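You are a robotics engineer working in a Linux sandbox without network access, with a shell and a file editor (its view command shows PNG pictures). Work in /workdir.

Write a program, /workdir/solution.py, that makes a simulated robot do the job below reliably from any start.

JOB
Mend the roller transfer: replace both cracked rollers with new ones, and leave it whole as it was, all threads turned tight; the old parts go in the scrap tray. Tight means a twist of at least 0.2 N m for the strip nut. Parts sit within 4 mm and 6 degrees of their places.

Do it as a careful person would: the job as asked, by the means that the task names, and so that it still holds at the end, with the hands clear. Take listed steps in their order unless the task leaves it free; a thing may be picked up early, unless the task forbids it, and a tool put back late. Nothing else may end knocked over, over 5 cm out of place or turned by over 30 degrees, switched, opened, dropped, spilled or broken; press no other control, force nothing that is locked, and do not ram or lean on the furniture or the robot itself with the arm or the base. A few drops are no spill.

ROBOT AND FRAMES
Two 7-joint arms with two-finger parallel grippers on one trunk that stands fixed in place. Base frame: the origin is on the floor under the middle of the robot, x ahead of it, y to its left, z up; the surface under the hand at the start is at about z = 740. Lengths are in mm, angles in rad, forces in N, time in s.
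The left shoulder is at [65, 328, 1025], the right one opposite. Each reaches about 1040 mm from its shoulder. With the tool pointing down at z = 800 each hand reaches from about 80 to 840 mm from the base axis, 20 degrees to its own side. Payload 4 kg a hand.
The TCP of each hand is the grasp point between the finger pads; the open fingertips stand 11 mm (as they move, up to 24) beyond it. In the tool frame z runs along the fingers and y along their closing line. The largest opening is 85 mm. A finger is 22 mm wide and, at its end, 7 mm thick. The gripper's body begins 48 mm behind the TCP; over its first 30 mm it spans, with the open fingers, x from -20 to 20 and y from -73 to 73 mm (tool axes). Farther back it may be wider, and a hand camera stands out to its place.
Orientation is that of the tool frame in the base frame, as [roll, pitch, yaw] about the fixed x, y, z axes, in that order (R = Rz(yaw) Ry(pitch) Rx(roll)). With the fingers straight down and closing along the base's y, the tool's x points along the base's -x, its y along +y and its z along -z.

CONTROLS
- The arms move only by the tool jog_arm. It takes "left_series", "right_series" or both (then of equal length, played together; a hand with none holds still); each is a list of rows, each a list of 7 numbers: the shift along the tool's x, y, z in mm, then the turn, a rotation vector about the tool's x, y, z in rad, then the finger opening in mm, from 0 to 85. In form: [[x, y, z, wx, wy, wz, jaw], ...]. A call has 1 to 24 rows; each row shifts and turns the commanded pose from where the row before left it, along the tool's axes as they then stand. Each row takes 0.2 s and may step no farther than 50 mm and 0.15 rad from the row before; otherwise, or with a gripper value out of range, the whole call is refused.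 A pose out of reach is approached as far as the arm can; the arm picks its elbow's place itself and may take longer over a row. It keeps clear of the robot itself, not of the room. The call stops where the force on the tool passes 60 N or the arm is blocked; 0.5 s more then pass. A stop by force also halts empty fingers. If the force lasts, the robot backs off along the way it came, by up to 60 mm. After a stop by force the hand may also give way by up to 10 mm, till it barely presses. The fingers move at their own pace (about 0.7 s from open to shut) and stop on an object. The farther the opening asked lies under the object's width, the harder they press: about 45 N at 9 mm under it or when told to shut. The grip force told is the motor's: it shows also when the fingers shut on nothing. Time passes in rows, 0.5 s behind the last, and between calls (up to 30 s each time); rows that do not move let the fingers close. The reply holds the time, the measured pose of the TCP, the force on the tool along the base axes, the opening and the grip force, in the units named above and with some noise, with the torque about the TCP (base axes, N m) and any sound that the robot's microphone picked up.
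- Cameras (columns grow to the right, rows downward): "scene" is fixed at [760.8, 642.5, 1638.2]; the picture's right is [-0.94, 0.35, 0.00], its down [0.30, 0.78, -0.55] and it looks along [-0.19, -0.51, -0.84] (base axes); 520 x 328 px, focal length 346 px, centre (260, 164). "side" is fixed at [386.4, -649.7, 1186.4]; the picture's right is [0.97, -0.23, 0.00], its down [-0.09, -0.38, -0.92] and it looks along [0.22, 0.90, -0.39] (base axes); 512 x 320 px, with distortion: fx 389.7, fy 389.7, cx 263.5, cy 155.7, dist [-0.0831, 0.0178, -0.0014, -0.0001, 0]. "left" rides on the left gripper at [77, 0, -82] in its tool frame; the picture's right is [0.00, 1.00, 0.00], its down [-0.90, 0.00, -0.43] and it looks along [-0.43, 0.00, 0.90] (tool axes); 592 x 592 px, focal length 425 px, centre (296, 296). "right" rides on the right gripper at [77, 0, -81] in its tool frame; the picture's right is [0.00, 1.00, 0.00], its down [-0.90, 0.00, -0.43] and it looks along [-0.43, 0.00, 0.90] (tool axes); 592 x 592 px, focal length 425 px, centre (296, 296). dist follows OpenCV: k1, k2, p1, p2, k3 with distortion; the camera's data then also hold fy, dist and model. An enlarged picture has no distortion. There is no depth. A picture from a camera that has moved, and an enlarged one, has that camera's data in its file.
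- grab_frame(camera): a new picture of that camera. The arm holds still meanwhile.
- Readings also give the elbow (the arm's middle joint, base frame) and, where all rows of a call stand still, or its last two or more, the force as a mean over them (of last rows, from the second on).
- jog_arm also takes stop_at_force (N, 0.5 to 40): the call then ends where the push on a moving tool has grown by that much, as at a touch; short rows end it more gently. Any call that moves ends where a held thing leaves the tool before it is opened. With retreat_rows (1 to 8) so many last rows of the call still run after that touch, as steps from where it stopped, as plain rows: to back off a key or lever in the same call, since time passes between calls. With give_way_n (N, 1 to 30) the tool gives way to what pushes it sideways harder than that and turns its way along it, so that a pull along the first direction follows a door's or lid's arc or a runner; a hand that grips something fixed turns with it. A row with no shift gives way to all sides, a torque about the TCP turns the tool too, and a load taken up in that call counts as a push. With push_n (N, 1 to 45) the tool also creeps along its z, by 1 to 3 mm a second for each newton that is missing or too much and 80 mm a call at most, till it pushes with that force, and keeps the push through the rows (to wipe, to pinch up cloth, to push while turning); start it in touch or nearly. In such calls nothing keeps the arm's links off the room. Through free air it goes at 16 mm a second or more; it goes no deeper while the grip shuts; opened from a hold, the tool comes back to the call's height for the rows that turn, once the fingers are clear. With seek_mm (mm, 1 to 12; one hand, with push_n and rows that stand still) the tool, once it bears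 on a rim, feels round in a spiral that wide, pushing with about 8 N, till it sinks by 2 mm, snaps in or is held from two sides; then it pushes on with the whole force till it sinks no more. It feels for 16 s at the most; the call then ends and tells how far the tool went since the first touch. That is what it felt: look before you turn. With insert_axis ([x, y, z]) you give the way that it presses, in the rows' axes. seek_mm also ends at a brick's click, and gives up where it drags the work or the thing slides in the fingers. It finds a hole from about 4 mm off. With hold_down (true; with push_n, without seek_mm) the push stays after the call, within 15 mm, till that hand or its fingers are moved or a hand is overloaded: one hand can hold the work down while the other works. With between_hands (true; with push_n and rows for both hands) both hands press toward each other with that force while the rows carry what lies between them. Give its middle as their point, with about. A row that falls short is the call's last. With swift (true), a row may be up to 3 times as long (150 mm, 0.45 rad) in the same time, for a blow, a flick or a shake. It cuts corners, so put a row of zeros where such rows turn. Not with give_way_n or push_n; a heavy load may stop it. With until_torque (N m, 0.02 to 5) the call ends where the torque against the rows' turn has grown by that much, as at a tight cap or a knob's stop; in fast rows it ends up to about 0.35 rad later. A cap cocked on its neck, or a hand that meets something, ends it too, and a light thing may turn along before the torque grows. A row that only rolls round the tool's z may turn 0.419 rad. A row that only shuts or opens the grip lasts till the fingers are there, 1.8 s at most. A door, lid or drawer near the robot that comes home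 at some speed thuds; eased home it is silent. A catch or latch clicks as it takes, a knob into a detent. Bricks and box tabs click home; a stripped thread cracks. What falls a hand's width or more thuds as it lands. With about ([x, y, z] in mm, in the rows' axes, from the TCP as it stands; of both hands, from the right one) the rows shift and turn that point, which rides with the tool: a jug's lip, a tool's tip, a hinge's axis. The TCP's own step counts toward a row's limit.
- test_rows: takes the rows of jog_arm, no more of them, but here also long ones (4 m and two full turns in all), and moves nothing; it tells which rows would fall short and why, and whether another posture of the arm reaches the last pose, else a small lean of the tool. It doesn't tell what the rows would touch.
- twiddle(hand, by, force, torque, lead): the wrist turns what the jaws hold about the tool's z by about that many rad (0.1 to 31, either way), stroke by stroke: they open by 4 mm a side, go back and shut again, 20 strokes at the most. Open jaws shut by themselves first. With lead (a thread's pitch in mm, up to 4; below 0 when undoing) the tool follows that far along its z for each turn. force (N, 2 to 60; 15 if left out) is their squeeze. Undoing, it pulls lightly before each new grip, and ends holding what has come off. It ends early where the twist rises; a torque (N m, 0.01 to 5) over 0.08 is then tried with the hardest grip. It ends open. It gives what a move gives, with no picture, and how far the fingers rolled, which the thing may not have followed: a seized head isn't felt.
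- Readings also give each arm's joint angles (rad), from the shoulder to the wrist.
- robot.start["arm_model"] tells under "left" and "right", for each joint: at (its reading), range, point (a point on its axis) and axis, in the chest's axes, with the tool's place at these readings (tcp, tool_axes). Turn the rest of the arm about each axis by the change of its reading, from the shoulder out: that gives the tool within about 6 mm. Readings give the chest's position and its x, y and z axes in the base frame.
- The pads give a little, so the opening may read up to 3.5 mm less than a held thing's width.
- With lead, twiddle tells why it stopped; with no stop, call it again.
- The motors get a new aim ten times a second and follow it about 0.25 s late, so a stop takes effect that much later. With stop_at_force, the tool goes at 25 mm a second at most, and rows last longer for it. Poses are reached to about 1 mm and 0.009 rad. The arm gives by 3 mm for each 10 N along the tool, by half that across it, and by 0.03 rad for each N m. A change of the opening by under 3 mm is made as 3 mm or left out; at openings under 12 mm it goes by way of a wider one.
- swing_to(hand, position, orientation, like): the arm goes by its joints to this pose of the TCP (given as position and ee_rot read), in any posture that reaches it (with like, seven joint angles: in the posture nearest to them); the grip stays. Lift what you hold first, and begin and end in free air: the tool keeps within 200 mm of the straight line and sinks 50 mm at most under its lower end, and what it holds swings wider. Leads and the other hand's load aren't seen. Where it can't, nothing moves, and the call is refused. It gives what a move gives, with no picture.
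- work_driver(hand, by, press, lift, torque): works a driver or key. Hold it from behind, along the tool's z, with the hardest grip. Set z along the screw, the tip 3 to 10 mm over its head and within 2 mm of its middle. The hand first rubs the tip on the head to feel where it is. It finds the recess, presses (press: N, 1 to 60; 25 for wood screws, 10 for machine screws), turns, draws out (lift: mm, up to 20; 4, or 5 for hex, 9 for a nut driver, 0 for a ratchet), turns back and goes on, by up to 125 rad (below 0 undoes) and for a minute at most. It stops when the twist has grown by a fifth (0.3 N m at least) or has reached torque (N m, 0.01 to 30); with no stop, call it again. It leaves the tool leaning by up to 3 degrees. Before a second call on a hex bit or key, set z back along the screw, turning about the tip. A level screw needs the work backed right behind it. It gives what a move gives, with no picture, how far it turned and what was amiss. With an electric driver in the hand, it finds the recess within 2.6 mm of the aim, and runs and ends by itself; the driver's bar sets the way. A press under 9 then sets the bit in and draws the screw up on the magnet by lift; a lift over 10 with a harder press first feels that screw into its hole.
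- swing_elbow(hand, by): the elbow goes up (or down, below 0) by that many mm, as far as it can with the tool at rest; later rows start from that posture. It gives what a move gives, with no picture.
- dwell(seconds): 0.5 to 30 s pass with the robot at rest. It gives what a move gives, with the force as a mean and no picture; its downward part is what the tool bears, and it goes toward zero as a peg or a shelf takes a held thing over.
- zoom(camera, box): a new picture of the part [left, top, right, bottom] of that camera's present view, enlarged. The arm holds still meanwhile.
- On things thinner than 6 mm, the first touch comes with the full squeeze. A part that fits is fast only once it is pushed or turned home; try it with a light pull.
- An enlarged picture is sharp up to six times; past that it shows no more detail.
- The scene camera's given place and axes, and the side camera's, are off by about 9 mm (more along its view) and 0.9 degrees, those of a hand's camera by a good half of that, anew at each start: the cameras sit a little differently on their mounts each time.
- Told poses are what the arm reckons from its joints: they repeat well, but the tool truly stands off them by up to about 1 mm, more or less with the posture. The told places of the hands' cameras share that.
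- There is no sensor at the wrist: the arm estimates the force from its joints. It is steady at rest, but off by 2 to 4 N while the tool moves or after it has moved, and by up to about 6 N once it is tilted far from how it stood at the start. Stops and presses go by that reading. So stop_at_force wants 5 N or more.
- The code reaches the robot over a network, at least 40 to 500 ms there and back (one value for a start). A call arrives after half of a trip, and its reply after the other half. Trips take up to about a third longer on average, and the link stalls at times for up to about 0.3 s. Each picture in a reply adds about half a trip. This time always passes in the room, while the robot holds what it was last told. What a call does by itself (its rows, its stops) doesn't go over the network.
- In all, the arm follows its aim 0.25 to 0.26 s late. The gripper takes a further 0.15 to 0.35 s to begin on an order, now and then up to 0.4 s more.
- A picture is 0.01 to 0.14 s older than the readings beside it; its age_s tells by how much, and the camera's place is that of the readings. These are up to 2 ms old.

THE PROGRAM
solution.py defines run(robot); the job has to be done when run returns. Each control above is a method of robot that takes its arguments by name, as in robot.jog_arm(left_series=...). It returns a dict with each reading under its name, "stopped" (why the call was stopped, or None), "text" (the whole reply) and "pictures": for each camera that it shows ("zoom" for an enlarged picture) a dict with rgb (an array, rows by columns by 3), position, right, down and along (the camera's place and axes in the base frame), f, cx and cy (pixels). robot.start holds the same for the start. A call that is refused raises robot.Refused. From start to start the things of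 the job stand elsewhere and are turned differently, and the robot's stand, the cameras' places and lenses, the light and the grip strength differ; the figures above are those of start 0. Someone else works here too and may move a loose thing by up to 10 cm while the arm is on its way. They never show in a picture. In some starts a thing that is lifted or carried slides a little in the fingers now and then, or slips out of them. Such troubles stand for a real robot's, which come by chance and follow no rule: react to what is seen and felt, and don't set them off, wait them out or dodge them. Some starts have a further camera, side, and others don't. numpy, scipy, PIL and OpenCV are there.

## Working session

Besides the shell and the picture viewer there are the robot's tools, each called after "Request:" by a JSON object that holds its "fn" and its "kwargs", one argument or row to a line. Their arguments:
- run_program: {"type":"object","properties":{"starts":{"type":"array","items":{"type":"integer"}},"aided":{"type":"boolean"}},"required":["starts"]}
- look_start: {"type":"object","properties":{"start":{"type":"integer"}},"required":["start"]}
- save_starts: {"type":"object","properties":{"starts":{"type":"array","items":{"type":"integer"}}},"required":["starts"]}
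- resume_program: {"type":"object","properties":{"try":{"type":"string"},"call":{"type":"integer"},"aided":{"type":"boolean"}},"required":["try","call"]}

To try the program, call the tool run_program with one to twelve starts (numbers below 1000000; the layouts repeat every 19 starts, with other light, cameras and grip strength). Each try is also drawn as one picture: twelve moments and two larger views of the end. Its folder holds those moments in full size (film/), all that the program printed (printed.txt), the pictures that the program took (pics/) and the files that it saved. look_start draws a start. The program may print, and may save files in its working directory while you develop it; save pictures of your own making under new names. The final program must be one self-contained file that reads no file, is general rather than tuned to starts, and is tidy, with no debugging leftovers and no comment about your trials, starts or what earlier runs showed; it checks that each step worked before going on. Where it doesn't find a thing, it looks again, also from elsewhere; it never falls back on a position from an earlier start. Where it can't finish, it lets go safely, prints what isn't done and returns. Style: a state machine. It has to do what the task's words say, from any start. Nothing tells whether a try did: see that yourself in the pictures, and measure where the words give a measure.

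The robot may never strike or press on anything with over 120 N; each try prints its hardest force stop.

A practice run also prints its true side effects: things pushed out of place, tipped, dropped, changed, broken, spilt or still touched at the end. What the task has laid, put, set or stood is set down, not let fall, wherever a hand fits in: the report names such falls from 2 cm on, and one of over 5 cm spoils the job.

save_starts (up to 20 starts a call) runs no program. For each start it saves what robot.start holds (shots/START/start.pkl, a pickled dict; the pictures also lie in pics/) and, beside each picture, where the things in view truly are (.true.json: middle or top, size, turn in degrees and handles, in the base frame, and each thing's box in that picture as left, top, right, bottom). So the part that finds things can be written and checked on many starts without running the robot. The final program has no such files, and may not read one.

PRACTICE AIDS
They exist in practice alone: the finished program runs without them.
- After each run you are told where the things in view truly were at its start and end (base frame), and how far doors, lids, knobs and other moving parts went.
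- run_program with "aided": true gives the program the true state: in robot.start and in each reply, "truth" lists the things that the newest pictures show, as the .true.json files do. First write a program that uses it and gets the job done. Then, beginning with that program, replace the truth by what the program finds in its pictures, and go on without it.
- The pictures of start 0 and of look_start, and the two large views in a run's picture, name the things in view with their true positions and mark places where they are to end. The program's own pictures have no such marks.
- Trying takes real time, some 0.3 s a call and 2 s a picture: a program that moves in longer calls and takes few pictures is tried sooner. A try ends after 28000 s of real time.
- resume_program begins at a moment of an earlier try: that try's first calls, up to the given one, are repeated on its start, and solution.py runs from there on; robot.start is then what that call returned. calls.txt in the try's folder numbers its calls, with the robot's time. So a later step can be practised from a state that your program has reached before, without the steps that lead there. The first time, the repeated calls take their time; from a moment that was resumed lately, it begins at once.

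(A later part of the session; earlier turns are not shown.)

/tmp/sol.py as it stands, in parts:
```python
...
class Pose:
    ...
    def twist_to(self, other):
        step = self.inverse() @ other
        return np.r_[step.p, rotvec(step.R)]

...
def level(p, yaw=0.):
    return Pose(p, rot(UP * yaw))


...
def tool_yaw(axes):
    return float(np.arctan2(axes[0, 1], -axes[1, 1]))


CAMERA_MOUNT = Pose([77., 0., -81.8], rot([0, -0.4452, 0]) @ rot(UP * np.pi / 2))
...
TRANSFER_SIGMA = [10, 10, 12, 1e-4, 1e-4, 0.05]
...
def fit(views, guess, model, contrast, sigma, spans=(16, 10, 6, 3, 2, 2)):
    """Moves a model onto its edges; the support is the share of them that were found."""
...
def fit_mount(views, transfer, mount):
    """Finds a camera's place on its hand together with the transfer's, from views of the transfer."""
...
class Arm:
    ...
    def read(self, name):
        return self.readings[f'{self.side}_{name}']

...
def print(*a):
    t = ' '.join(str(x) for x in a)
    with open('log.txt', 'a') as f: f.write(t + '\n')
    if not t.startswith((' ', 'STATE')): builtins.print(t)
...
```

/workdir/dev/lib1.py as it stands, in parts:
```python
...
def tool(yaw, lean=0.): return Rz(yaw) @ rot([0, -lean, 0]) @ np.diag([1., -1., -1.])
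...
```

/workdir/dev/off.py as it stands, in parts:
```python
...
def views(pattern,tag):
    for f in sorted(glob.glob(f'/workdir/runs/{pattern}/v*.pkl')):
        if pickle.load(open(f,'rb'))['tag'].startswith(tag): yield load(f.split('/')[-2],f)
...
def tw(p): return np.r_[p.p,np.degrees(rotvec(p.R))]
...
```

Request:
{"fn": "run_program", "kwargs": {
  "starts": [21,22,26,31,32,33,34,35,36,37,38,39]
}}

```text
start 21: the program ran to its end; ended at 995 s after 412 calls; force stops 0; side effects: none; picture: runs/017_start21/film.png
truly, at the start (base frame, mm): white roller middle [570.0, 160.0, 777.0], turned -90.0 degrees; white roller middle [600.0, -214.0, 765.0], turned -90.0 degrees; white roller middle [570.0, 72.0, 777.0], turned -90.0 degrees; white roller middle [570.0, 28.0, 777.0], turned -90.0 degrees; white roller middle [600.0, -266.0, 765.0], turned -90.0 degrees; white roller middle [570.0, -60.0, 777.0], turned -90.0 degrees; guide strip middle [501.0, 50.0, 792.0], turned -90.0 degrees; guide strip middle [639.0, 50.0, 792.0], turned -90.0 degrees; strip nut middle [501.0, 50.0, 805.0], turned -90.0 degrees; strip nut middle [639.0, 50.0, 805.0], turned -90.0 degrees; cracked roller middle [570.0, 116.0, 777.0], turned -90.0 degrees; cracked roller middle [570.0, -16.0, 777.0], turned -90.0 degrees; scrap tray top [511.0, 360.0, 744.0], turned -60.0 degrees; scrap tray middle [511.0, 360.0, 760.0], turned -60.0 degrees
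truly, at the end (base frame, mm): white roller middle [570.0, 160.0, 777.0], turned -90.0 degrees; white roller middle [570.0, -16.0, 777.0], turned -90.0 degrees; white roller middle [570.0, 72.0, 777.0], turned -90.0 degrees; white roller middle [570.0, 28.0, 777.0], turned -90.0 degrees; white roller middle [569.0, 116.0, 777.0], turned -90.0 degrees; white roller middle [570.0, -60.0, 777.0], turned -90.0 degrees; guide strip middle [501.0, 50.0, 792.0], turned -90.0 degrees; guide strip middle [639.0, 49.0, 792.0], turned -90.0 degrees; strip nut middle [501.0, 50.0, 805.0], turned 150.0 degrees; strip nut middle [639.0, 50.0, 805.0], turned 50.0 degrees; cracked roller middle [523.0, 342.0, 757.0], turned -60.0 degrees; cracked roller middle [497.0, 383.0, 757.0], turned -60.0 degrees; scrap tray middle [511.0, 360.0, 760.0], turned -60.0 degrees
park: the strip (x -69, y +0) has slipped out of the fingers
insert: the nut (x -69, y +0) has slipped out of the fingers
The transfer is mended.

start 22: the program ran to its end; ended at 1092 s after 483 calls; force stops 0; side effects: none; picture: runs/017_start22/film.png
truly, at the start (base frame, mm): white roller middle [670.0, 110.0, 777.0], turned -90.0 degrees; white roller middle [700.0, -263.0, 765.0], turned -90.0 degrees; white roller middle [670.0, 22.0, 777.0], turned -90.0 degrees; white roller middle [670.0, -22.0, 777.0], turned -90.0 degrees; white roller middle [700.0, -316.0, 765.0], turned -90.0 degrees; white roller middle [670.0, -110.0, 777.0], turned -90.0 degrees; guide strip middle [601.0, 0.0, 792.0], turned -90.0 degrees; guide strip middle [739.0, 0.0, 792.0], turned -90.0 degrees; strip nut middle [601.0, 0.0, 805.0], turned -90.0 degrees; strip nut middle [739.0, 0.0, 805.0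], turned -90.0 degrees; cracked roller middle [670.0, 66.0, 777.0], turned -90.0 degrees; cracked roller middle [670.0, -66.0, 777.0], turned -90.0 degrees; scrap tray top [640.0, 338.0, 744.0], turned -101.0 degrees; scrap tray middle [640.0, 338.0, 760.0], turned -101.0 degrees
truly, at the end (base frame, mm): white roller middle [670.0, 110.0, 777.0], turned -90.0 degrees; white roller middle [670.0, -66.0, 777.0], turned -90.0 degrees; white roller middle [670.0, 22.0, 777.0], turned -90.0 degrees; white roller middle [669.0, -22.0, 777.0], turned -90.0 degrees; white roller middle [669.0, 66.0, 777.0], turned -90.0 degrees; white roller middle [670.0, -110.0, 777.0], turned -90.0 degrees; guide strip middle [601.0, 0.0, 792.0], turned -90.0 degrees; guide strip middle [739.0, 1.0, 792.0], turned -90.0 degrees; strip nut middle [601.0, 0.0, 805.0], turned 134.0 degrees; strip nut middle [739.0, 0.0, 805.0], turned -124.0 degrees; cracked roller middle [635.0, 314.0, 757.0], turned -101.0 degrees; cracked roller middle [649.0, 359.0, 757.0], turned -101.0 degrees; scrap tray top [640.0, 338.0, 744.0], turned -101.0 degrees; scrap tray middle [640.0, 338.0, 760.0], turned -101.0 degrees
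The transfer is mended.

start 26: the program ran to its end; ended at 1007 s after 409 calls; force stops 0; side effects: none; picture: runs/017_start26/film.png
truly, at the start (base frame, mm): white roller middle [620.0, 210.0, 777.0], turned -90.0 degrees; white roller middle [650.0, -163.0, 765.0], turned -90.0 degrees; white roller middle [620.0, 122.0, 777.0], turned -90.0 degrees; white roller middle [620.0, 78.0, 777.0], turned -90.0 degrees; white roller middle [650.0, -216.0, 765.0], turned -90.0 degrees; white roller middle [620.0, -10.0, 777.0], turned -90.0 degrees; guide strip middle [551.0, 100.0, 792.0], turned -90.0 degrees; guide strip middle [689.0, 100.0, 792.0], turned -90.0 degrees; strip nut middle [551.0, 100.0, 805.0], turned -90.0 degrees; strip nut middle [689.0, 100.0, 805.0], turned -90.0 degrees; cracked roller middle [620.0, 166.0, 777.0], turned -90.0 degrees; cracked roller middle [620.0, 34.0, 777.0], turned -90.0 degrees; scrap tray top [688.0, 402.0, 744.0], turned -85.0 degrees
truly, at the end (base frame, mm): white roller middle [620.0, 210.0, 777.0], turned -90.0 degrees; white roller middle [619.0, 34.0, 777.0], turned -90.0 degrees; white roller middle [620.0, 122.0, 777.0], turned -90.0 degrees; white roller middle [620.0, 78.0, 777.0], turned -90.0 degrees; white roller middle [620.0, 166.0, 777.0], turned -90.0 degrees; white roller middle [620.0, -10.0, 777.0], turned -90.0 degrees; guide strip middle [551.0, 100.0, 792.0], turned -90.0 degrees; guide strip middle [689.0, 100.0, 792.0], turned -90.0 degrees; strip nut middle [551.0, 100.0, 805.0], turned 136.0 degrees; strip nut middle [689.0, 100.0, 805.0], turned -129.0 degrees; cracked roller middle [690.0, 377.0, 757.0], turned -85.0 degrees; cracked roller middle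 [686.0, 427.0, 757.0], turned -85.0 degrees; scrap tray top [688.0, 402.0, 744.0], turned -85.0 degrees; scrap tray middle [688.0, 402.0, 760.0], turned -85.0 degrees
The transfer is mended.

start 31: the program ran to its end; ended at 1022 s after 404 calls; force stops 0; side effects: none; picture: runs/017_start31/film.png
truly, at the start (base frame, mm): white roller middle [620.0, 60.0, 777.0], turned -90.0 degrees; white roller middle [650.0, -313.0, 765.0], turned -90.0 degrees; white roller middle [620.0, -28.0, 777.0], turned -90.0 degrees; white roller middle [620.0, -72.0, 777.0], turned -90.0 degrees; white roller middle [650.0, -366.0, 765.0], turned -90.0 degrees; white roller middle [620.0, -160.0, 777.0], turned -90.0 degrees; guide strip middle [551.0, -50.0, 792.0], turned -90.0 degrees; guide strip middle [689.0, -50.0, 792.0], turned -90.0 degrees; strip nut middle [551.0, -50.0, 805.0], turned -90.0 degrees; strip nut middle [689.0, -50.0, 805.0], turned -90.0 degrees; cracked roller middle [620.0, 16.0, 777.0], turned -90.0 degrees; cracked roller middle [620.0, -116.0, 777.0], turned -90.0 degrees; scrap tray top [557.0, 268.0, 744.0], turned -121.0 degrees; scrap tray middle [557.0, 268.0, 760.0], turned -121.0 degrees
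truly, at the end (base frame, mm): white roller middle [620.0, 60.0, 777.0], turned -90.0 degrees; white roller middle [620.0, -116.0, 777.0], turned -90.0 degrees; white roller middle [620.0, -28.0, 777.0], turned -90.0 degrees; white roller middle [620.0, -71.0, 777.0], turned -90.0 degrees; white roller middle [619.0, 16.0, 777.0], turned -90.0 degrees; white roller middle [620.0, -160.0, 777.0], turned -90.0 degrees; guide strip middle [552.0, -49.0, 792.0], turned -90.0 degrees; guide strip middle [690.0, -49.0, 792.0], turned -90.0 degrees; strip nut middle [551.0, -50.0, 805.0], turned -33.0 degrees; strip nut middle [689.0, -50.0, 805.0], turned -127.0 degrees; cracked roller middle [543.0, 246.0, 757.0], turned -122.0 degrees; cracked roller middle [570.0, 286.0, 757.0], turned -122.0 degrees; scrap tray top [557.0, 268.0, 744.0], turned -121.0 degrees; scrap tray middle [557.0, 268.0, 760.0], turned -121.0 degrees
The transfer is mended.

start 32: the program ran to its end; ended at 1209 s after 620 calls; force stops 0; side effects: none; picture: runs/017_start32/film.png
truly, at the start (base frame, mm): white roller middle [570.0, 160.0, 777.0], turned -90.0 degrees; white roller middle [600.0, -214.0, 765.0], turned -90.0 degrees; white roller middle [570.0, 72.0, 777.0], turned -90.0 degrees; white roller middle [570.0, 28.0, 777.0], turned -90.0 degrees; white roller middle [600.0, -266.0, 765.0], turned -90.0 degrees; white roller middle [570.0, -60.0, 777.0], turned -90.0 degrees; guide strip middle [501.0, 50.0, 792.0], turned -90.0 degrees; guide strip middle [639.0, 50.0, 792.0], turned -90.0 degrees; strip nut middle [501.0, 50.0, 805.0], turned -90.0 degrees; strip nut middle [639.0, 50.0, 805.0], turned -90.0 degrees; cracked roller middle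 [570.0, 116.0, 777.0], turned -90.0 degrees; cracked roller middle [570.0, -16.0, 777.0], turned -90.0 degrees; scrap tray top [641.0, 362.0, 744.0], turned -71.0 degrees; scrap tray middle [641.0, 362.0, 760.0], turned -71.0 degrees
truly, at the end (base frame, mm): white roller middle [570.0, 160.0, 777.0], turned -90.0 degrees; white roller middle [569.0, -16.0, 777.0], turned -90.0 degrees; white roller middle [570.0, 72.0, 777.0], turned -90.0 degrees; white roller middle [570.0, 28.0, 777.0], turned -90.0 degrees; white roller middle [569.0, 116.0, 777.0], turned -90.0 degrees; white roller middle [570.0, -60.0, 777.0], turned -90.0 degrees; guide strip middle [500.0, 51.0, 792.0], turned -90.0 degrees; guide strip middle [639.0, 50.0, 792.0], turned -90.0 degrees; strip nut middle [332.0, 100.0, 747.0], turned 68.0 degrees; strip nut middle [639.0, 50.0, 805.0], turned 48.0 degrees; cracked roller middle [646.0, 336.0, 757.0], turned -72.0 degrees; cracked roller middle [633.0, 384.0, 757.0], turned -72.0 degrees; scrap tray top [641.0, 362.0, 744.0], turned -71.0 degrees; scrap tray middle [641.0, 362.0, 760.0], turned -71.0 degrees
check_nut: the nut (x +69, y +0) does not show on its stud
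lay_right: the nut (x +69, y +0) does not come free
lay_right: the nut (x +69, y +0) does not come free
lay_right: the nut (x +69, y +0) does not come free
lay_right: the nut (x +69, y +0) does not come free
lay_right: the nut (x +69, y +0) does not come free
lay_right: the nut (x +69, y +0) does not come free
lay_right: the nut (x +69, y +0) does not come free
lay_right: the nut (x +69, y +0) does not come free
lay_right: the nut (x +69, y +0) does not come free
lay_right: the nut (x +69, y +0) does not come free
Not done: the nut (x -69, y +0) is lying, the nut (x +69, y +0) is lost.

start 33: the program ran to its end; ended at 923 s after 413 calls; force stops 0; side effects: none; picture: runs/017_start33/film.png
truly, at the start (base frame, mm): white roller middle [570.0, 60.0, 777.0], turned -90.0 degrees; white roller middle [600.0, -313.0, 765.0], turned -90.0 degrees; white roller middle [570.0, -28.0, 777.0], turned -90.0 degrees; white roller middle [570.0, -72.0, 777.0], turned -90.0 degrees; white roller middle [600.0, -366.0, 765.0], turned -90.0 degrees; white roller middle [570.0, -160.0, 777.0], turned -90.0 degrees; guide strip middle [501.0, -50.0, 792.0], turned -90.0 degrees; guide strip middle [639.0, -50.0, 792.0], turned -90.0 degrees; strip nut middle [501.0, -50.0, 805.0], turned -90.0 degrees; strip nut middle [639.0, -50.0, 805.0], turned -90.0 degrees; cracked roller middle [570.0, 16.0, 777.0], turned -90.0 degrees; cracked roller middle [570.0, -116.0, 777.0], turned -90.0 degrees; scrap tray top [609.0, 240.0, 744.0], turned -79.0 degrees; scrap tray middle [609.0, 240.0, 760.0], turned -79.0 degrees
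truly, at the end (base frame, mm): white roller middle [570.0, 60.0, 777.0], turned -90.0 degrees; white roller middle [569.0, -115.0, 777.0], turned -90.0 degrees; white roller middle [570.0, -28.0, 777.0], turned -90.0 degrees; white roller middle [570.0, -71.0, 777.0], turned -90.0 degrees; white roller middle [568.0, 17.0, 777.0], turned -90.0 degrees; white roller middle [570.0, -159.0, 777.0], turned -90.0 degrees; guide strip middle [501.0, -49.0, 792.0], turned -90.0 degrees; guide strip middle [639.0, -49.0, 792.0], turned -90.0 degrees; strip nut middle [501.0, -50.0, 805.0], turned -21.0 degrees; strip nut middle [639.0, -50.0, 805.0], turned -116.0 degrees; cracked roller middle [614.0, 218.0, 757.0], turned -79.0 degrees; cracked roller middle [605.0, 264.0, 757.0], turned -79.0 degrees; scrap tray top [609.0, 240.0, 744.0], turned -79.0 degrees; scrap tray middle [609.0, 240.0, 760.0], turned -79.0 degrees
The transfer is mended.

start 34: the program ran to its end; ended at 1080 s after 432 calls; force stops 0; side effects: none; picture: runs/017_start34/film.png
truly, at the start (base frame, mm): white roller middle [570.0, 160.0, 777.0], turned -90.0 degrees; white roller middle [600.0, -213.0, 765.0], turned -90.0 degrees; white roller middle [570.0, 72.0, 777.0], turned -90.0 degrees; white roller middle [570.0, 28.0, 777.0], turned -90.0 degrees; white roller middle [600.0, -266.0, 765.0], turned -90.0 degrees; white roller middle [570.0, -60.0, 777.0], turned -90.0 degrees; guide strip middle [501.0, 50.0, 792.0], turned -90.0 degrees; guide strip middle [639.0, 50.0, 792.0], turned -90.0 degrees; strip nut middle [501.0, 50.0, 805.0], turned -90.0 degrees; strip nut middle [639.0, 50.0, 805.0], turned -90.0 degrees; cracked roller middle [570.0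, 116.0, 777.0], turned -90.0 degrees; cracked roller middle [570.0, -16.0, 777.0], turned -90.0 degrees; scrap tray top [639.0, 396.0, 744.0], turned -56.0 degrees; scrap tray middle [639.0, 396.0, 760.0], turned -56.0 degrees
truly, at the end (base frame, mm): white roller middle [570.0, 160.0, 777.0], turned -90.0 degrees; white roller middle [568.0, -16.0, 777.0], turned -90.0 degrees; white roller middle [570.0, 72.0, 777.0], turned -90.0 degrees; white roller middle [570.0, 28.0, 777.0], turned -90.0 degrees; white roller middle [569.0, 116.0, 777.0], turned -90.0 degrees; white roller middle [570.0, -59.0, 777.0], turned -90.0 degrees; guide strip middle [501.0, 50.0, 792.0], turned -90.0 degrees; guide strip middle [639.0, 50.0, 792.0], turned -90.0 degrees; strip nut middle [501.0, 50.0, 805.0], turned 133.0 degrees; strip nut middle [639.0, 50.0, 805.0], turned 47.0 degrees; cracked roller middle [655.0, 375.0, 757.0], turned -56.0 degrees; cracked roller middle [627.0, 414.0, 757.0], turned -56.0 degrees; scrap tray top [639.0, 396.0, 744.0], turned -56.0 degrees; scrap tray middle [639.0, 396.0, 760.0], turned -56.0 degrees
The transfer is mended.

start 35: the program ran to its end; ended at 1120 s after 508 calls; force stops 0; side effects: none; picture: runs/017_start35/film.png
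truly, at the start (base frame, mm): white roller middle [670.0, 160.0, 777.0], turned -90.0 degrees; white roller middle [700.0, -213.0, 765.0], turned -90.0 degrees; white roller middle [670.0, 72.0, 777.0], turned -90.0 degrees; white roller middle [670.0, 28.0, 777.0], turned -90.0 degrees; white roller middle [700.0, -266.0, 765.0], turned -90.0 degrees; white roller middle [670.0, -60.0, 777.0], turned -90.0 degrees; guide strip middle [601.0, 50.0, 792.0], turned -90.0 degrees; guide strip middle [739.0, 50.0, 792.0], turned -90.0 degrees; strip nut middle [601.0, 50.0, 805.0], turned -90.0 degrees; strip nut middle [739.0, 50.0, 805.0], turned -90.0 degrees; cracked roller middle [670.0, 116.0, 777.0], turned -90.0 degrees; cracked roller middle [670.0, -16.0, 777.0], turned -90.0 degrees; scrap tray top [752.0, 354.0, 744.0], turned -82.0 degrees; scrap tray middle [752.0, 354.0, 760.0], turned -82.0 degrees
truly, at the end (base frame, mm): white roller middle [670.0, 160.0, 777.0], turned -90.0 degrees; white roller middle [669.0, -16.0, 777.0], turned -90.0 degrees; white roller middle [670.0, 72.0, 777.0], turned -90.0 degrees; white roller middle [670.0, 28.0, 777.0], turned -90.0 degrees; white roller middle [671.0, 116.0, 777.0], turned -90.0 degrees; white roller middle [670.0, -60.0, 777.0], turned -90.0 degrees; guide strip middle [601.0, 50.0, 792.0], turned -90.0 degrees; guide strip middle [738.0, 51.0, 792.0], turned -90.0 degrees; strip nut middle [601.0, 50.0, 805.0], turned -162.0 degrees; strip nut middle [739.0, 50.0, 805.0], turned -122.0 degrees; cracked roller middle [756.0, 330.0, 757.0], turned -82.0 degrees; cracked roller middle [750.0, 380.0, 757.0], turned -82.0 degrees; scrap tray top [752.0, 354.0, 744.0], turned -82.0 degrees
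park: the nut (x -69, y +0) has slipped out of the fingers
The transfer is mended.

start 36: the program ran to its end; ended at 907 s after 402 calls; force stops 0; side effects: none; picture: runs/017_start36/film.png
truly, at the start (base frame, mm): white roller middle [570.0, 60.0, 777.0], turned -90.0 degrees; white roller middle [600.0, -313.0, 765.0], turned -90.0 degrees; white roller middle [570.0, -28.0, 777.0], turned -90.0 degrees; white roller middle [570.0, -72.0, 777.0], turned -90.0 degrees; white roller middle [600.0, -366.0, 765.0], turned -90.0 degrees; white roller middle [570.0, -160.0, 777.0], turned -90.0 degrees; guide strip middle [501.0, -50.0, 792.0], turned -90.0 degrees; guide strip middle [639.0, -50.0, 792.0], turned -90.0 degrees; strip nut middle [501.0, -50.0, 805.0], turned -90.0 degrees; strip nut middle [639.0, -50.0, 805.0], turned -90.0 degrees; cracked roller middle [570.0, 16.0, 777.0], turned -90.0 degrees; cracked roller middle [570.0, -116.0, 777.0], turned -90.0 degrees; scrap tray top [521.0, 293.0, 744.0], turned -64.0 degrees; scrap tray middle [521.0, 293.0, 760.0], turned -64.0 degrees
truly, at the end (base frame, mm): white roller middle [570.0, 60.0, 777.0], turned -90.0 degrees; white roller middle [570.0, -115.0, 777.0], turned -90.0 degrees; white roller middle [570.0, -27.0, 777.0], turned -90.0 degrees; white roller middle [570.0, -72.0, 777.0], turned -90.0 degrees; white roller middle [570.0, 16.0, 777.0], turned -90.0 degrees; white roller middle [570.0, -160.0, 777.0], turned -90.0 degrees; guide strip middle [501.0, -49.0, 792.0], turned -90.0 degrees; guide strip middle [639.0, -49.0, 792.0], turned -90.0 degrees; strip nut middle [501.0, -50.0, 805.0], turned -31.0 degrees; strip nut middle [639.0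, -50.0, 805.0], turned -127.0 degrees; cracked roller middle [530.0, 273.0, 757.0], turned -64.0 degrees; cracked roller middle [511.0, 317.0, 757.0], turned -64.0 degrees; scrap tray top [521.0, 293.0, 744.0], turned -64.0 degrees; scrap tray middle [521.0, 293.0, 760.0], turned -64.0 degrees
The transfer is mended.

start 37: the program ran to its end; ended at 1106 s after 562 calls; force stops 0; side effects: none; picture: runs/017_start37/film.png
truly, at the start (base frame, mm): white roller middle [570.0, 60.0, 777.0], turned -90.0 degrees; white roller middle [600.0, -314.0, 765.0], turned -90.0 degrees; white roller middle [570.0, -28.0, 777.0], turned -90.0 degrees; white roller middle [570.0, -72.0, 777.0], turned -90.0 degrees; white roller middle [600.0, -366.0, 765.0], turned -90.0 degrees; white roller middle [570.0, -160.0, 777.0], turned -90.0 degrees; guide strip middle [501.0, -50.0, 792.0], turned -90.0 degrees; guide strip middle [639.0, -50.0, 792.0], turned -90.0 degrees; strip nut middle [501.0, -50.0, 805.0], turned -90.0 degrees; strip nut middle [639.0, -50.0, 805.0], turned -90.0 degrees; cracked roller middle [570.0, 16.0, 777.0], turned -90.0 degrees; cracked roller middle [570.0, -116.0, 777.0], turned -90.0 degrees; scrap tray top [686.0, 256.0, 744.0], turned -100.0 degrees; scrap tray middle [686.0, 256.0, 760.0], turned -100.0 degrees
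truly, at the end (base frame, mm): white roller middle [570.0, 60.0, 777.0], turned -90.0 degrees; white roller middle [570.0, -116.0, 777.0], turned -90.0 degrees; white roller middle [570.0, -28.0, 777.0], turned -90.0 degrees; white roller middle [570.0, -72.0, 777.0], turned -90.0 degrees; white roller middle [570.0, 16.0, 777.0], turned -90.0 degrees; white roller middle [570.0, -160.0, 777.0], turned -90.0 degrees; guide strip middle [500.0, -49.0, 792.0], turned -90.0 degrees; guide strip middle [640.0, -49.0, 792.0], turned -90.0 degrees; strip nut middle [501.0, -50.0, 805.0], turned -31.0 degrees; strip nut middle [639.0, -50.0, 805.0], turned -127.0 degrees; cracked roller middle [683.0, 233.0, 757.0], turned -100.0 degrees; cracked roller middle [691.0, 278.0, 757.0], turned -100.0 degrees; scrap tray top [686.0, 256.0, 744.0], turned -100.0 degrees
insert: the strip (x +69, y +0) has slipped out of the fingers
The transfer is mended.

start 38: the program ran to its end; ended at 1129 s after 447 calls; force stops 0; side effects: none; picture: runs/017_start38/film.png
truly, at the start (base frame, mm): white roller middle [620.0, 260.0, 777.0], turned -90.0 degrees; white roller middle [650.0, -114.0, 765.0], turned -90.0 degrees; white roller middle [620.0, 172.0, 777.0], turned -90.0 degrees; white roller middle [620.0, 128.0, 777.0], turned -90.0 degrees; white roller middle [650.0, -166.0, 765.0], turned -90.0 degrees; white roller middle [620.0, 40.0, 777.0], turned -90.0 degrees; guide strip middle [551.0, 150.0, 792.0], turned -90.0 degrees; guide strip middle [689.0, 150.0, 792.0], turned -90.0 degrees; strip nut middle [551.0, 150.0, 805.0], turned -90.0 degrees; strip nut middle [689.0, 150.0, 805.0], turned -90.0 degrees; cracked roller middle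 [620.0, 216.0, 777.0], turned -90.0 degrees; cracked roller middle [620.0, 84.0, 777.0], turned -90.0 degrees; scrap tray top [551.0, 470.0, 744.0], turned -103.0 degrees; scrap tray middle [551.0, 470.0, 760.0], turned -103.0 degrees
truly, at the end (base frame, mm): white roller middle [619.0, 260.0, 777.0], turned -90.0 degrees; white roller middle [619.0, 84.0, 777.0], turned -90.0 degrees; white roller middle [620.0, 172.0, 777.0], turned -90.0 degrees; white roller middle [620.0, 128.0, 777.0], turned -90.0 degrees; white roller middle [619.0, 216.0, 777.0], turned -90.0 degrees; white roller middle [620.0, 40.0, 777.0], turned -90.0 degrees; guide strip middle [551.0, 150.0, 792.0], turned -90.0 degrees; guide strip middle [688.0, 150.0, 792.0], turned -90.0 degrees; strip nut middle [551.0, 150.0, 805.0], turned -128.0 degrees; strip nut middle [689.0, 150.0, 805.0], turned -123.0 degrees; cracked roller middle [547.0, 449.0, 757.0], turned -102.0 degrees; cracked roller middle [557.0, 491.0, 757.0], turned -102.0 degrees; scrap tray top [551.0, 470.0, 744.0], turned -103.0 degrees; scrap tray middle [551.0, 470.0, 760.0], turned -103.0 degrees
The transfer is mended.

start 39: the program ran to its end; ended at 1015 s after 403 calls; force stops 0; side effects: none; picture: runs/017_start39/film.png
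truly, at the start (base frame, mm): white roller middle [620.0, 60.0, 777.0], turned -90.0 degrees; white roller middle [650.0, -313.0, 765.0], turned -90.0 degrees; white roller middle [620.0, -28.0, 777.0], turned -90.0 degrees; white roller middle [620.0, -72.0, 777.0], turned -90.0 degrees; white roller middle [650.0, -366.0, 765.0], turned -90.0 degrees; white roller middle [620.0, -160.0, 777.0], turned -90.0 degrees; guide strip middle [551.0, -50.0, 792.0], turned -90.0 degrees; guide strip middle [689.0, -50.0, 792.0], turned -90.0 degrees; strip nut middle [551.0, -50.0, 805.0], turned -90.0 degrees; strip nut middle [689.0, -50.0, 805.0], turned -90.0 degrees; cracked roller middle [620.0, 16.0, 777.0], turned -90.0 degrees; cracked roller middle [620.0, -116.0, 777.0], turned -90.0 degrees; scrap tray top [597.0, 259.0, 744.0], turned -67.0 degrees; scrap tray middle [597.0, 259.0, 760.0], turned -67.0 degrees
truly, at the end (base frame, mm): white roller middle [620.0, 60.0, 777.0], turned -90.0 degrees; white roller middle [620.0, -116.0, 777.0], turned -90.0 degrees; white roller middle [620.0, -27.0, 777.0], turned -90.0 degrees; white roller middle [620.0, -72.0, 777.0], turned -90.0 degrees; white roller middle [619.0, 16.0, 777.0], turned -90.0 degrees; white roller middle [620.0, -159.0, 777.0], turned -90.0 degrees; guide strip middle [551.0, -49.0, 792.0], turned -90.0 degrees; guide strip middle [689.0, -50.0, 792.0], turned -90.0 degrees; strip nut middle [551.0, -50.0, 805.0], turned -32.0 degrees; strip nut middle [689.0, -50.0, 805.0], turned -125.0 degrees; cracked roller middle [608.0, 236.0, 757.0], turned -67.0 degrees; cracked roller middle [589.0, 280.0, 757.0], turned -67.0 degrees; scrap tray top [598.0, 259.0, 744.0], turned -67.0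 degrees; scrap tray middle [598.0, 259.0, 760.0], turned -67.0 degrees
The transfer is mended.
```

```bash
cd /workdir && awk '/STATE check_nut/{f=1} f' runs/017_start32/log.txt | grep -v "^      #" | cut -c1-200 | head -50; grep "CAL" runs/017_start32/log.txt runs/017_start21/log.txt
```

```text
STATE check_nut nut (x +69, y +0) #500 t970 wall 1732
    v099 #502 l close nut f425 at [628.34  50.55 957.01]
    v100 #503 l close nut f2566 at [628.57  50.63 957.4 ]
      fit 1 nut_model [637.92  52.25 805.95] up [-0.   -0.01  1.  ] yaw 1 1.0
    SEEN nut (x +69, y +0) [637.92  52.25 805.95] tilt 0 
check_nut: the nut (x +69, y +0) does not show on its stud
STATE back_off nut (x +69, y +0) #503 t973 wall 1738
STATE look_for_part nut (x +69, y +0) #503 t973 wall 1738
    v101 #505 l close nut f425 at [631.23  52.56 951.92]
    v102 #506 l close nut f2566 at [631.23  52.62 951.92]
      fit 1 nut_model [637.7   52.37 805.73] up [ 0.01 -0.    1.  ] yaw 1 0.97
    SEEN nut (x +69, y +0) [637.7   52.37 805.73] tilt 0 
STATE lay_right nut (x +69, y +0) #506 t975 wall 1742
    v103 #508 l overview f425 at [ 348.29   46.07 1019.94]
    GRIP left at [-0.02 -0.   22.5 ] yaw -14 z [ 0.  0. -1.] 38.0 short 0.0
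lay_right: the nut (x +69, y +0) does not come free
STATE back_off nut (x +69, y +0) #513 t996 wall 1771
STATE look_for_part nut (x +69, y +0) #515 t1001 wall 1777
    v104 #517 l close nut f425 at [629.27  51.4  952.15]
    v105 #518 l close nut f2566 at [629.34  51.51 952.06]
      fit 1 nut_model [638.18  52.35 806.08] up [ 0.   -0.01  1.  ] yaw 2 0.97
    SEEN nut (x +69, y +0) [638.18  52.35 806.08] tilt 1 
STATE lay_right nut (x +69, y +0) #518 t1002 wall 1782
    v106 #520 l overview f425 at [ 349.07   46.66 1019.1 ]
    GRIP left at [-0.03  0.   22.5 ] yaw -79 z [ 0.  0. -1.] 38.0 short 0.0
lay_right: the nut (x +69, y +0) does not come free
STATE back_off nut (x +69, y +0) #524 t1018 wall 1803
STATE look_for_part nut (x +69, y +0) #526 t1023 wall 1809
    v107 #528 l close nut f425 at [629.46  53.37 953.09]
    v108 #529 l close nut f2566 at [629.52  53.43 952.71]
      fit 1 nut_model [637.99  52.56 806.13] up [-0.   -0.01  1.  ] yaw 2 0.97
    SEEN nut (x +69, y +0) [637.99  52.56 806.13] tilt 0 
STATE lay_right nut (x +69, y +0) #529 t1026 wall 1815
    v109 #532 l overview f425 at [ 348.97   48.86 1020.  ]
    GRIP left at [-0.01  0.   22.5 ] yaw -112 z [ 0.  0. -1.] 38.0 short 0.0
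lay_right: the nut (x +69, y +0) does not come free
STATE back_off nut (x +69, y +0) #536 t1043 wall 1838
STATE look_for_part nut (x +69, y +0) #538 t1047 wall 1843
    v110 #540 l close nut f425 at [631.67  51.88 952.8 ]
    v111 #541 l close nut f2566 at [631.65  52.04 952.71]
      fit 1 nut_model [638.44  52.46 806.07] up [ 0. -0.  1.] yaw 2 0.99
    SEEN nut (x +69, y +0) [638.44  52.46 806.07] tilt 0 
STATE lay_right nut (x +69, y +0) #541 t1051 wall 1851
    v112 #544 l overview f425 at [ 349.82   48.57 1019.78]
    GRIP left at [-0.01  0.   22.5 ] yaw -35 z [ 0.  0. -1.] 38.0 short 0.0
lay_right: the nut (x +69, y +0) does not come free
STATE back_off nut (x +69, y +0) #548 t1066 wall 1870
STATE look_for_part nut (x +69, y +0) #550 t1070 wall 1875
    v113 #552 l close nut f425 at [632.02  50.96 953.03]
    v114 #553 l close nut f2566 at [631.98  50.92 952.65]
runs/017_start32/log.txt:    CAL left [569.1   50.76 740.4    0.     0.    -1.77] [-3.6  -0.71  0.52 -0.03  0.22  1.76] [1.04 1.01 1.06]
runs/017_start32/log.txt:    CAL right [570.03  50.01 740.05   0.     0.     0.27] [-1.67 -4.16  3.13 -0.32  0.25 -0.18] [1.08 1.11 1.18]
runs/017_start21/log.txt:    CAL right [570.05  49.9  739.18   0.     0.     0.23] [ -1.25   1.04 -12.09   0.    -0.33   0.07] [0.88 0.89 0.97]
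runs/017_start21/log.txt:    CAL left [569.96  49.21 739.26   0.     0.     0.62] [ 6.46 -1.51 -3.24 -0.16  0.43 -0.31] [1.17 1.15 1.21]
```

```bash
cd /workdir && for s in 22 35 37; do echo == $s; grep -v '^      ' runs/017_start$s/log.txt | grep -v '^    v' | grep "STATE\|LOWERED\|:" | awk '/STATE/{printf "\n%s %s%s%s%s %s", $2,$3,$4,$5,$6,$(NF-3)} /LOWERED/{printf " L%s",$NF} /: /{printf " !!%s",$0}' | tr '\n' ';' | cut -c1-3500; echo; done
```

```text
== 22
;go_home #0t0wall0 #0;find_the_transfer #2t16wall14 #2;calibrate #7t30wall33 #7;calibrate #29t57wall64 #29;find_the_tray #52t89wall100 #52;look_for_part whiteroller(x+0, #54;look_for_part whiteroller(x+0, #61;take_off_nut nut(x-69,y #67;park nut(x-69,y #95 L-0.0;take_off_nut nut(x+69,y #99;park nut(x+69,y #158 L-0.2;take_out strip(x-69,y #162;park strip(x-69,y #173 L0.1;take_out strip(x+69,y #177;park strip(x+69,y #188 L0.3;take_out crackedroller(x+0, #192;scrap crackedroller(x+0, #201 L-0.2;look_for_part crackedroller(x+0, #207;take_out crackedroller(x+0, #209;scrap crackedroller(x+0, #216 L-0.2;look_for_part crackedroller(x+0, #223;fetch whiteroller(x+0, #225;insert whiteroller(x+0, #234 L1.4;look_for_part whiteroller(x+0, #244;fetch whiteroller(x+0, #248;insert whiteroller(x+0, #256 L1.3;look_for_part whiteroller(x+0, #266;fetch strip(x+69,y #270;insert strip(x+69,y #278 L9.3 L1.0;look_for_part strip(x+69,y #299;fetch strip(x-69,y #303;insert strip(x-69,y #313 L0.7;look_for_part strip(x-69,y #324;fetch nut(x+69,y #328;insert nut(x+69,y #337 L0.2;screw_on nut(x+69,y #346;check_nut nut(x+69,y #414;fetch nut(x-69,y #417;insert nut(x-69,y #425 L-0.2;screw_on nut(x-69,y #434;check_nut nut(x-69,y #477;inspect #480t1086wall1904 #480;finish #482t1088wall1907 #482;back_off #482t1088wall1907 #482

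== 35
;go_home #0t0wall0 #0;find_the_transfer #2t17wall12 #2;calibrate #6t25wall27 #6;calibrate #27t54wall59 #27;find_the_tray #50t88wall96 #50;look_for_part whiteroller(x+0, #56;look_for_part whiteroller(x+0, #63;take_off_nut nut(x-69,y #69;park nut(x-69,y #97 !!park: the nut (x -69, y +0) has slipped out of the fingers;back_off nut(x-69,y #98;look_for_part nut(x-69,y #100;take_off_nut nut(x+69,y #105;park nut(x+69,y #161 L1.4;take_out strip(x-69,y #165;park strip(x-69,y #173 L1.0;take_out strip(x+69,y #177;park strip(x+69,y #185 L1.2;take_out crackedroller(x+0, #189;scrap crackedroller(x+0, #197 L-0.3;look_for_part crackedroller(x+0, #205;take_out crackedroller(x+0, #207;scrap crackedroller(x+0, #213 L0.0;look_for_part crackedroller(x+0, #219;fetch whiteroller(x+0, #221;insert whiteroller(x+0, #230 L0.3;look_for_part whiteroller(x+0, #240;fetch whiteroller(x+0, #244;insert whiteroller(x+0, #252 L0.4;look_for_part whiteroller(x+0, #262;fetch strip(x+69,y #266;insert strip(x+69,y #276 L0.3;look_for_part strip(x+69,y #288;fetch strip(x-69,y #292;insert strip(x-69,y #300 L0.4;look_for_part strip(x-69,y #311;fetch nut(x+69,y #315;insert nut(x+69,y #322 L-0.3;screw_on nut(x+69,y #327;check_nut nut(x+69,y #445;fetch nut(x-69,y #448;insert nut(x-69,y #456 L0.1;screw_on nut(x-69,y #465;check_nut nut(x-69,y #502;inspect #505t1113wall1949 #505;finish #507t1115wall1951 #507;back_off #507t1115wall1951 #507

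== 37
;go_home #0t0wall0 #0;find_the_transfer #2t16wall11 #2;calibrate #6t24wall26 #6;calibrate #27t51wall57 #27;find_the_tray #50t81wall94 #50;look_for_part whiteroller(x+0, #54;look_for_part whiteroller(x+0, #61;take_off_nut nut(x-69,y #67;park nut(x-69,y #93 L-0.4;take_off_nut nut(x+69,y #97;park nut(x+69,y #121 L3.0;take_out strip(x-69,y #127;park strip(x-69,y #135 L-0.8;take_out strip(x+69,y #139;park strip(x+69,y #147 L-0.3;take_out crackedroller(x+0, #151;scrap crackedroller(x+0, #162 L-0.7;look_for_part crackedroller(x+0, #168;take_out crackedroller(x+0, #172;scrap crackedroller(x+0, #181 L-0.3;look_for_part crackedroller(x+0, #188;fetch whiteroller(x+0, #192;insert whiteroller(x+0, #201 L1.2;look_for_part whiteroller(x+0, #211;fetch whiteroller(x+0, #215;insert whiteroller(x+0, #223 L1.2;look_for_part whiteroller(x+0, #231;fetch strip(x+69,y #235;insert strip(x+69,y #243 !!insert: the strip (x +69, y +0) has slipped out of the fingers;back_off strip(x+69,y #244;look_for_part strip(x+69,y #246;fetch strip(x+69,y #252;tip_over strip(x+69,y #256;look_for_part strip(x+69,y #266;fetch strip(x+69,y #271;lay_right strip(x+69,y #275;park strip(x+69,y #282 L-0.0;fetch strip(x+69,y #286;insert strip(x+69,y #294 L0.9;look_for_part strip(x+69,y #306;fetch strip(x-69,y #310;insert strip(x-69,y #318 L9.0 L0.3;look_for_part strip(x-69,y #339;fetch nut(x+69,y #343;insert nut(x+69,y #350 L0.1;screw_on nut(x+69,y #360;check_nut nut(x+69,y #462;fetch nut(x-69,y #465;insert nut(x-69,y #472 L0.2;screw_on nut(x-69,y #482;check_nut nut(x-69,y #556;inspect #559t1100wall2012 #559;finish #561t1101wall2014 #561;back_off #561t1101wall2014 #561
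```

```bash
cd /workdir && grep -H "CAL " runs/017_start*/log.txt | sed 's/runs.017_start//; s/log.txt//' | cut -c1-120; cat > /tmp/a.py <<'EOF'
exec(open('/workdir/dev/off.py').read())
allv=list(views('017_start32','cal'))
for side in ('left','right'):
    vs=[v for v in allv if v.d['side']==side][:7]
    rough=fit(vs[:1], level([570,50,740]), transfer_model,'green',TRANSFER_SIGMA,(24,16,8,4,2))
    print('rough',tw(rough.pose),rough.support)
    f,m=fit_mount(vs,rough.pose,CAMERA_MOUNT)
    print(tw(f.pose),f.support,CAMERA_MOUNT.twist_to(m)*[1,1,1,57.3,57.3,57.3])
    for v in vs:
        v.camera=v.tool@m
        g=fit([v],f.pose,transfer_model,'green',[3,3,3,0.02,0.02,0.03],(6,4,3,2,2))
        print('   ',v.tool.p,'yaw %.0f'%np.degrees(tool_yaw(v.tool.R)),v.tool.R[:,2],tw(g.pose),round(g.support,2))
EOF
python3 /tmp/a.py
```

```text
21/:    CAL right [570.05  49.9  739.18   0.     0.     0.23] [ -1.25   1.04 -12.09   0.    -0.33   0.07] [0.88 0.89 0.9
21/:    CAL left [569.96  49.21 739.26   0.     0.     0.62] [ 6.46 -1.51 -3.24 -0.16  0.43 -0.31] [1.17 1.15 1.21]
22/:    CAL right [669.84  -0.42 739.14   0.     0.     0.16] [ 3.42  3.65 -0.72  0.38  0.39 -0.4 ] [0.91 0.92 0.97]
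22/:    CAL left [670.17  -0.09 740.04   0.     0.    -0.38] [-7.09  1.55 -4.44  0.21  0.04  0.13] [0.82 0.84 0.91]
26/:    CAL left [619.62 100.08 740.32   0.     0.    -0.18] [ 0.76  5.95  5.81 -0.36 -0.45 -0.46] [0.81 0.8  0.88]
26/:    CAL right [619.95 100.52 739.96   0.     0.    -0.09] [-1.11 -0.4  -7.37  0.17 -0.52  0.1 ] [0.79 0.81 0.91]
31/:    CAL right [620.02 -50.22 739.96   0.     0.     0.16] [-5.92  2.99 -0.32  0.01 -0.3   0.45] [1.   1.02 1.14]
31/:    CAL left [618.83 -50.57 739.46   0.     0.    -0.33] [-0.48 -4.06  2.89  0.08 -0.34  0.28] [0.88 0.94 1.05]
32/:    CAL left [569.1   50.76 740.4    0.     0.    -1.77] [-3.6  -0.71  0.52 -0.03  0.22  1.76] [1.04 1.01 1.06]
32/:    CAL right [570.03  50.01 740.05   0.     0.     0.27] [-1.67 -4.16  3.13 -0.32  0.25 -0.18] [1.08 1.11 1.18]
33/:    CAL right [569.96 -49.57 739.19   0.     0.     0.28] [ 2.51  5.27 -5.5   0.25 -0.17 -0.24] [1.07 1.14 1.3 ]
33/:    CAL left [570.13 -49.47 739.59   0.     0.     0.25] [ 2.86  1.13 -4.76 -0.14  0.05 -0.18] [0.99 1.05 1.19]
34/:    CAL left [569.42  50.4  739.58   0.     0.    -0.09] [ 3.02  0.39 -2.4  -0.5  -0.26 -0.11] [0.94 0.91 0.98]
34/:    CAL right [569.97  50.17 739.31   0.     0.    -0.73] [ 4.62  5.88 -6.07 -0.09 -0.57  0.87] [1.08 1.05 1.11]
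35/:    CAL left [670.11  50.01 740.31   0.     0.    -0.25] [ 1.72  1.    3.47 -0.27  0.54 -0.35] [1.01 1.01 1.1 ]
35/:    CAL right [669.77  50.23 739.56   0.     0.    -0.39] [-2.3   1.49  9.79 -0.25 -0.16  0.4 ] [1.11 1.12 1.22]
36/:    CAL right [570.22 -50.28 739.24   0.     0.     0.01] [ 2.77  0.28  7.94 -0.08  0.23  0.35] [0.92 0.97 1.09]
36/:    CAL left [569.8  -49.39 740.02   0.     0.    -0.62] [ -0.88  -0.27 -12.09   0.54   0.18   0.67] [0.97 1.03 1.13
37/:    CAL right [570.55 -49.94 738.88   0.     0.     0.19] [ 1.43  4.    3.58 -0.33 -0.12  0.44] [1.04 0.99 1.05]
37/:    CAL left [570.24 -50.26 739.84   0.     0.     0.1 ] [-1.81 -0.29 -8.45 -0.27 -0.16 -0.05] [1.09 1.08 1.17]
38/:    CAL left [620.64 150.68 740.37   0.     0.     0.19] [-2.    2.98  6.37 -0.47  0.62  0.35] [1.05 1.06 1.15]
38/:    CAL right [620.29 152.18 740.52   0.     0.     0.69] [ 0.51  1.81  2.41 -0.28  0.37 -0.36] [1.06 1.07 1.19]
39/:    CAL right [620.09 -49.97 739.5    0.     0.    -0.21] [ 2.68  1.26  1.89 -0.24  0.06  0.4 ] [0.85 0.85 0.86]
39/:    CAL left [619.95 -49.59 739.85   0.     0.     0.3 ] [ 1.98 -2.16 -5.66 -0.08 -0.47  0.88] [0.81 0.8  0.87]
rough [568.13  50.57 740.54   0.     0.    -0.08] 1.0
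[569.1   50.76 740.4    0.     0.    -1.77] 0.9182818229439497 [-3.61 -0.71  0.52 -0.03  0.22  1.76]
    [500.02  90.9  991.93] yaw -28 [ 0.38 -0.2  -0.9 ] [568.75  51.12 740.13   0.16   0.23  -1.78] 1.0
    [493.43 -27.91 929.21] yaw 46 [ 0.45  0.46 -0.76] [568.73  51.45 741.22   0.43   0.45  -1.64] 1.0
    [570.49  51.42 959.98] yaw 46 [ 0. -0. -1.] [569.21  51.21 740.36  -0.36  -0.44  -1.59] 1.0
    [567.79  54.22 950.65] yaw -29 [ 0.  0. -1.] [569.34  50.51 740.7   -0.49   0.38  -1.59] 1.0
    [571.94  53.31 960.23] yaw -103 [ 0.  0. -1.] [568.9   50.31 740.45   0.31   0.73  -1.61] 1.0
    [596.76 160.87 929.23] yaw -103 [-0.14 -0.63 -0.77] [569.32  50.28 740.65   0.02  -0.4   -1.78] 0.96
    [512.08  83.88 903.47] yaw -28 [ 0.38 -0.21 -0.9 ] [568.65  50.8  740.49   0.15   0.6   -1.79] 1.0
rough [568.28  48.4  743.29   0.    -0.    -0.  ] 1.0
[570.03  50.01 740.05   0.     0.     0.27] 0.9942428051837079 [-1.67 -4.16  3.13 -0.32  0.25 -0.18]
    [503.02   1.15 991.33] yaw 37 [ 0.34  0.26 -0.9 ] [569.9   49.87 739.89   0.06   0.05   0.27] 1.0
    [609.16 -54.55 928.03] yaw 111 [-0.23  0.6  -0.77] [570.09  49.87 739.9    0.1   -0.17   0.25] 1.0
    [568.7   49.24 958.59] yaw 111 [-0.  0. -1.] [569.98  50.17 739.95   0.05   0.09   0.25] 0.99
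    [565.36  49.11 948.38] yaw 37 [-0. -0. -1.] [570.26  50.2  740.04   0.12  -0.07   0.27] 1.0
    [566.72  51.85 958.46] yaw -38 [ 0.  0. -1.] [570.04  49.96 740.28   0.01  -0.13   0.26] 1.0
    [479.08 119.99 928.03] yaw -38 [ 0.51 -0.39 -0.77] [570.02  50.12 740.38  -0.12   0.07   0.25] 1.0
    [514.16  10.99 902.28] yaw 37 [ 0.35  0.26 -0.9 ] [569.81  50.09 740.2   -0.01   0.28   0.26] 1.0
```

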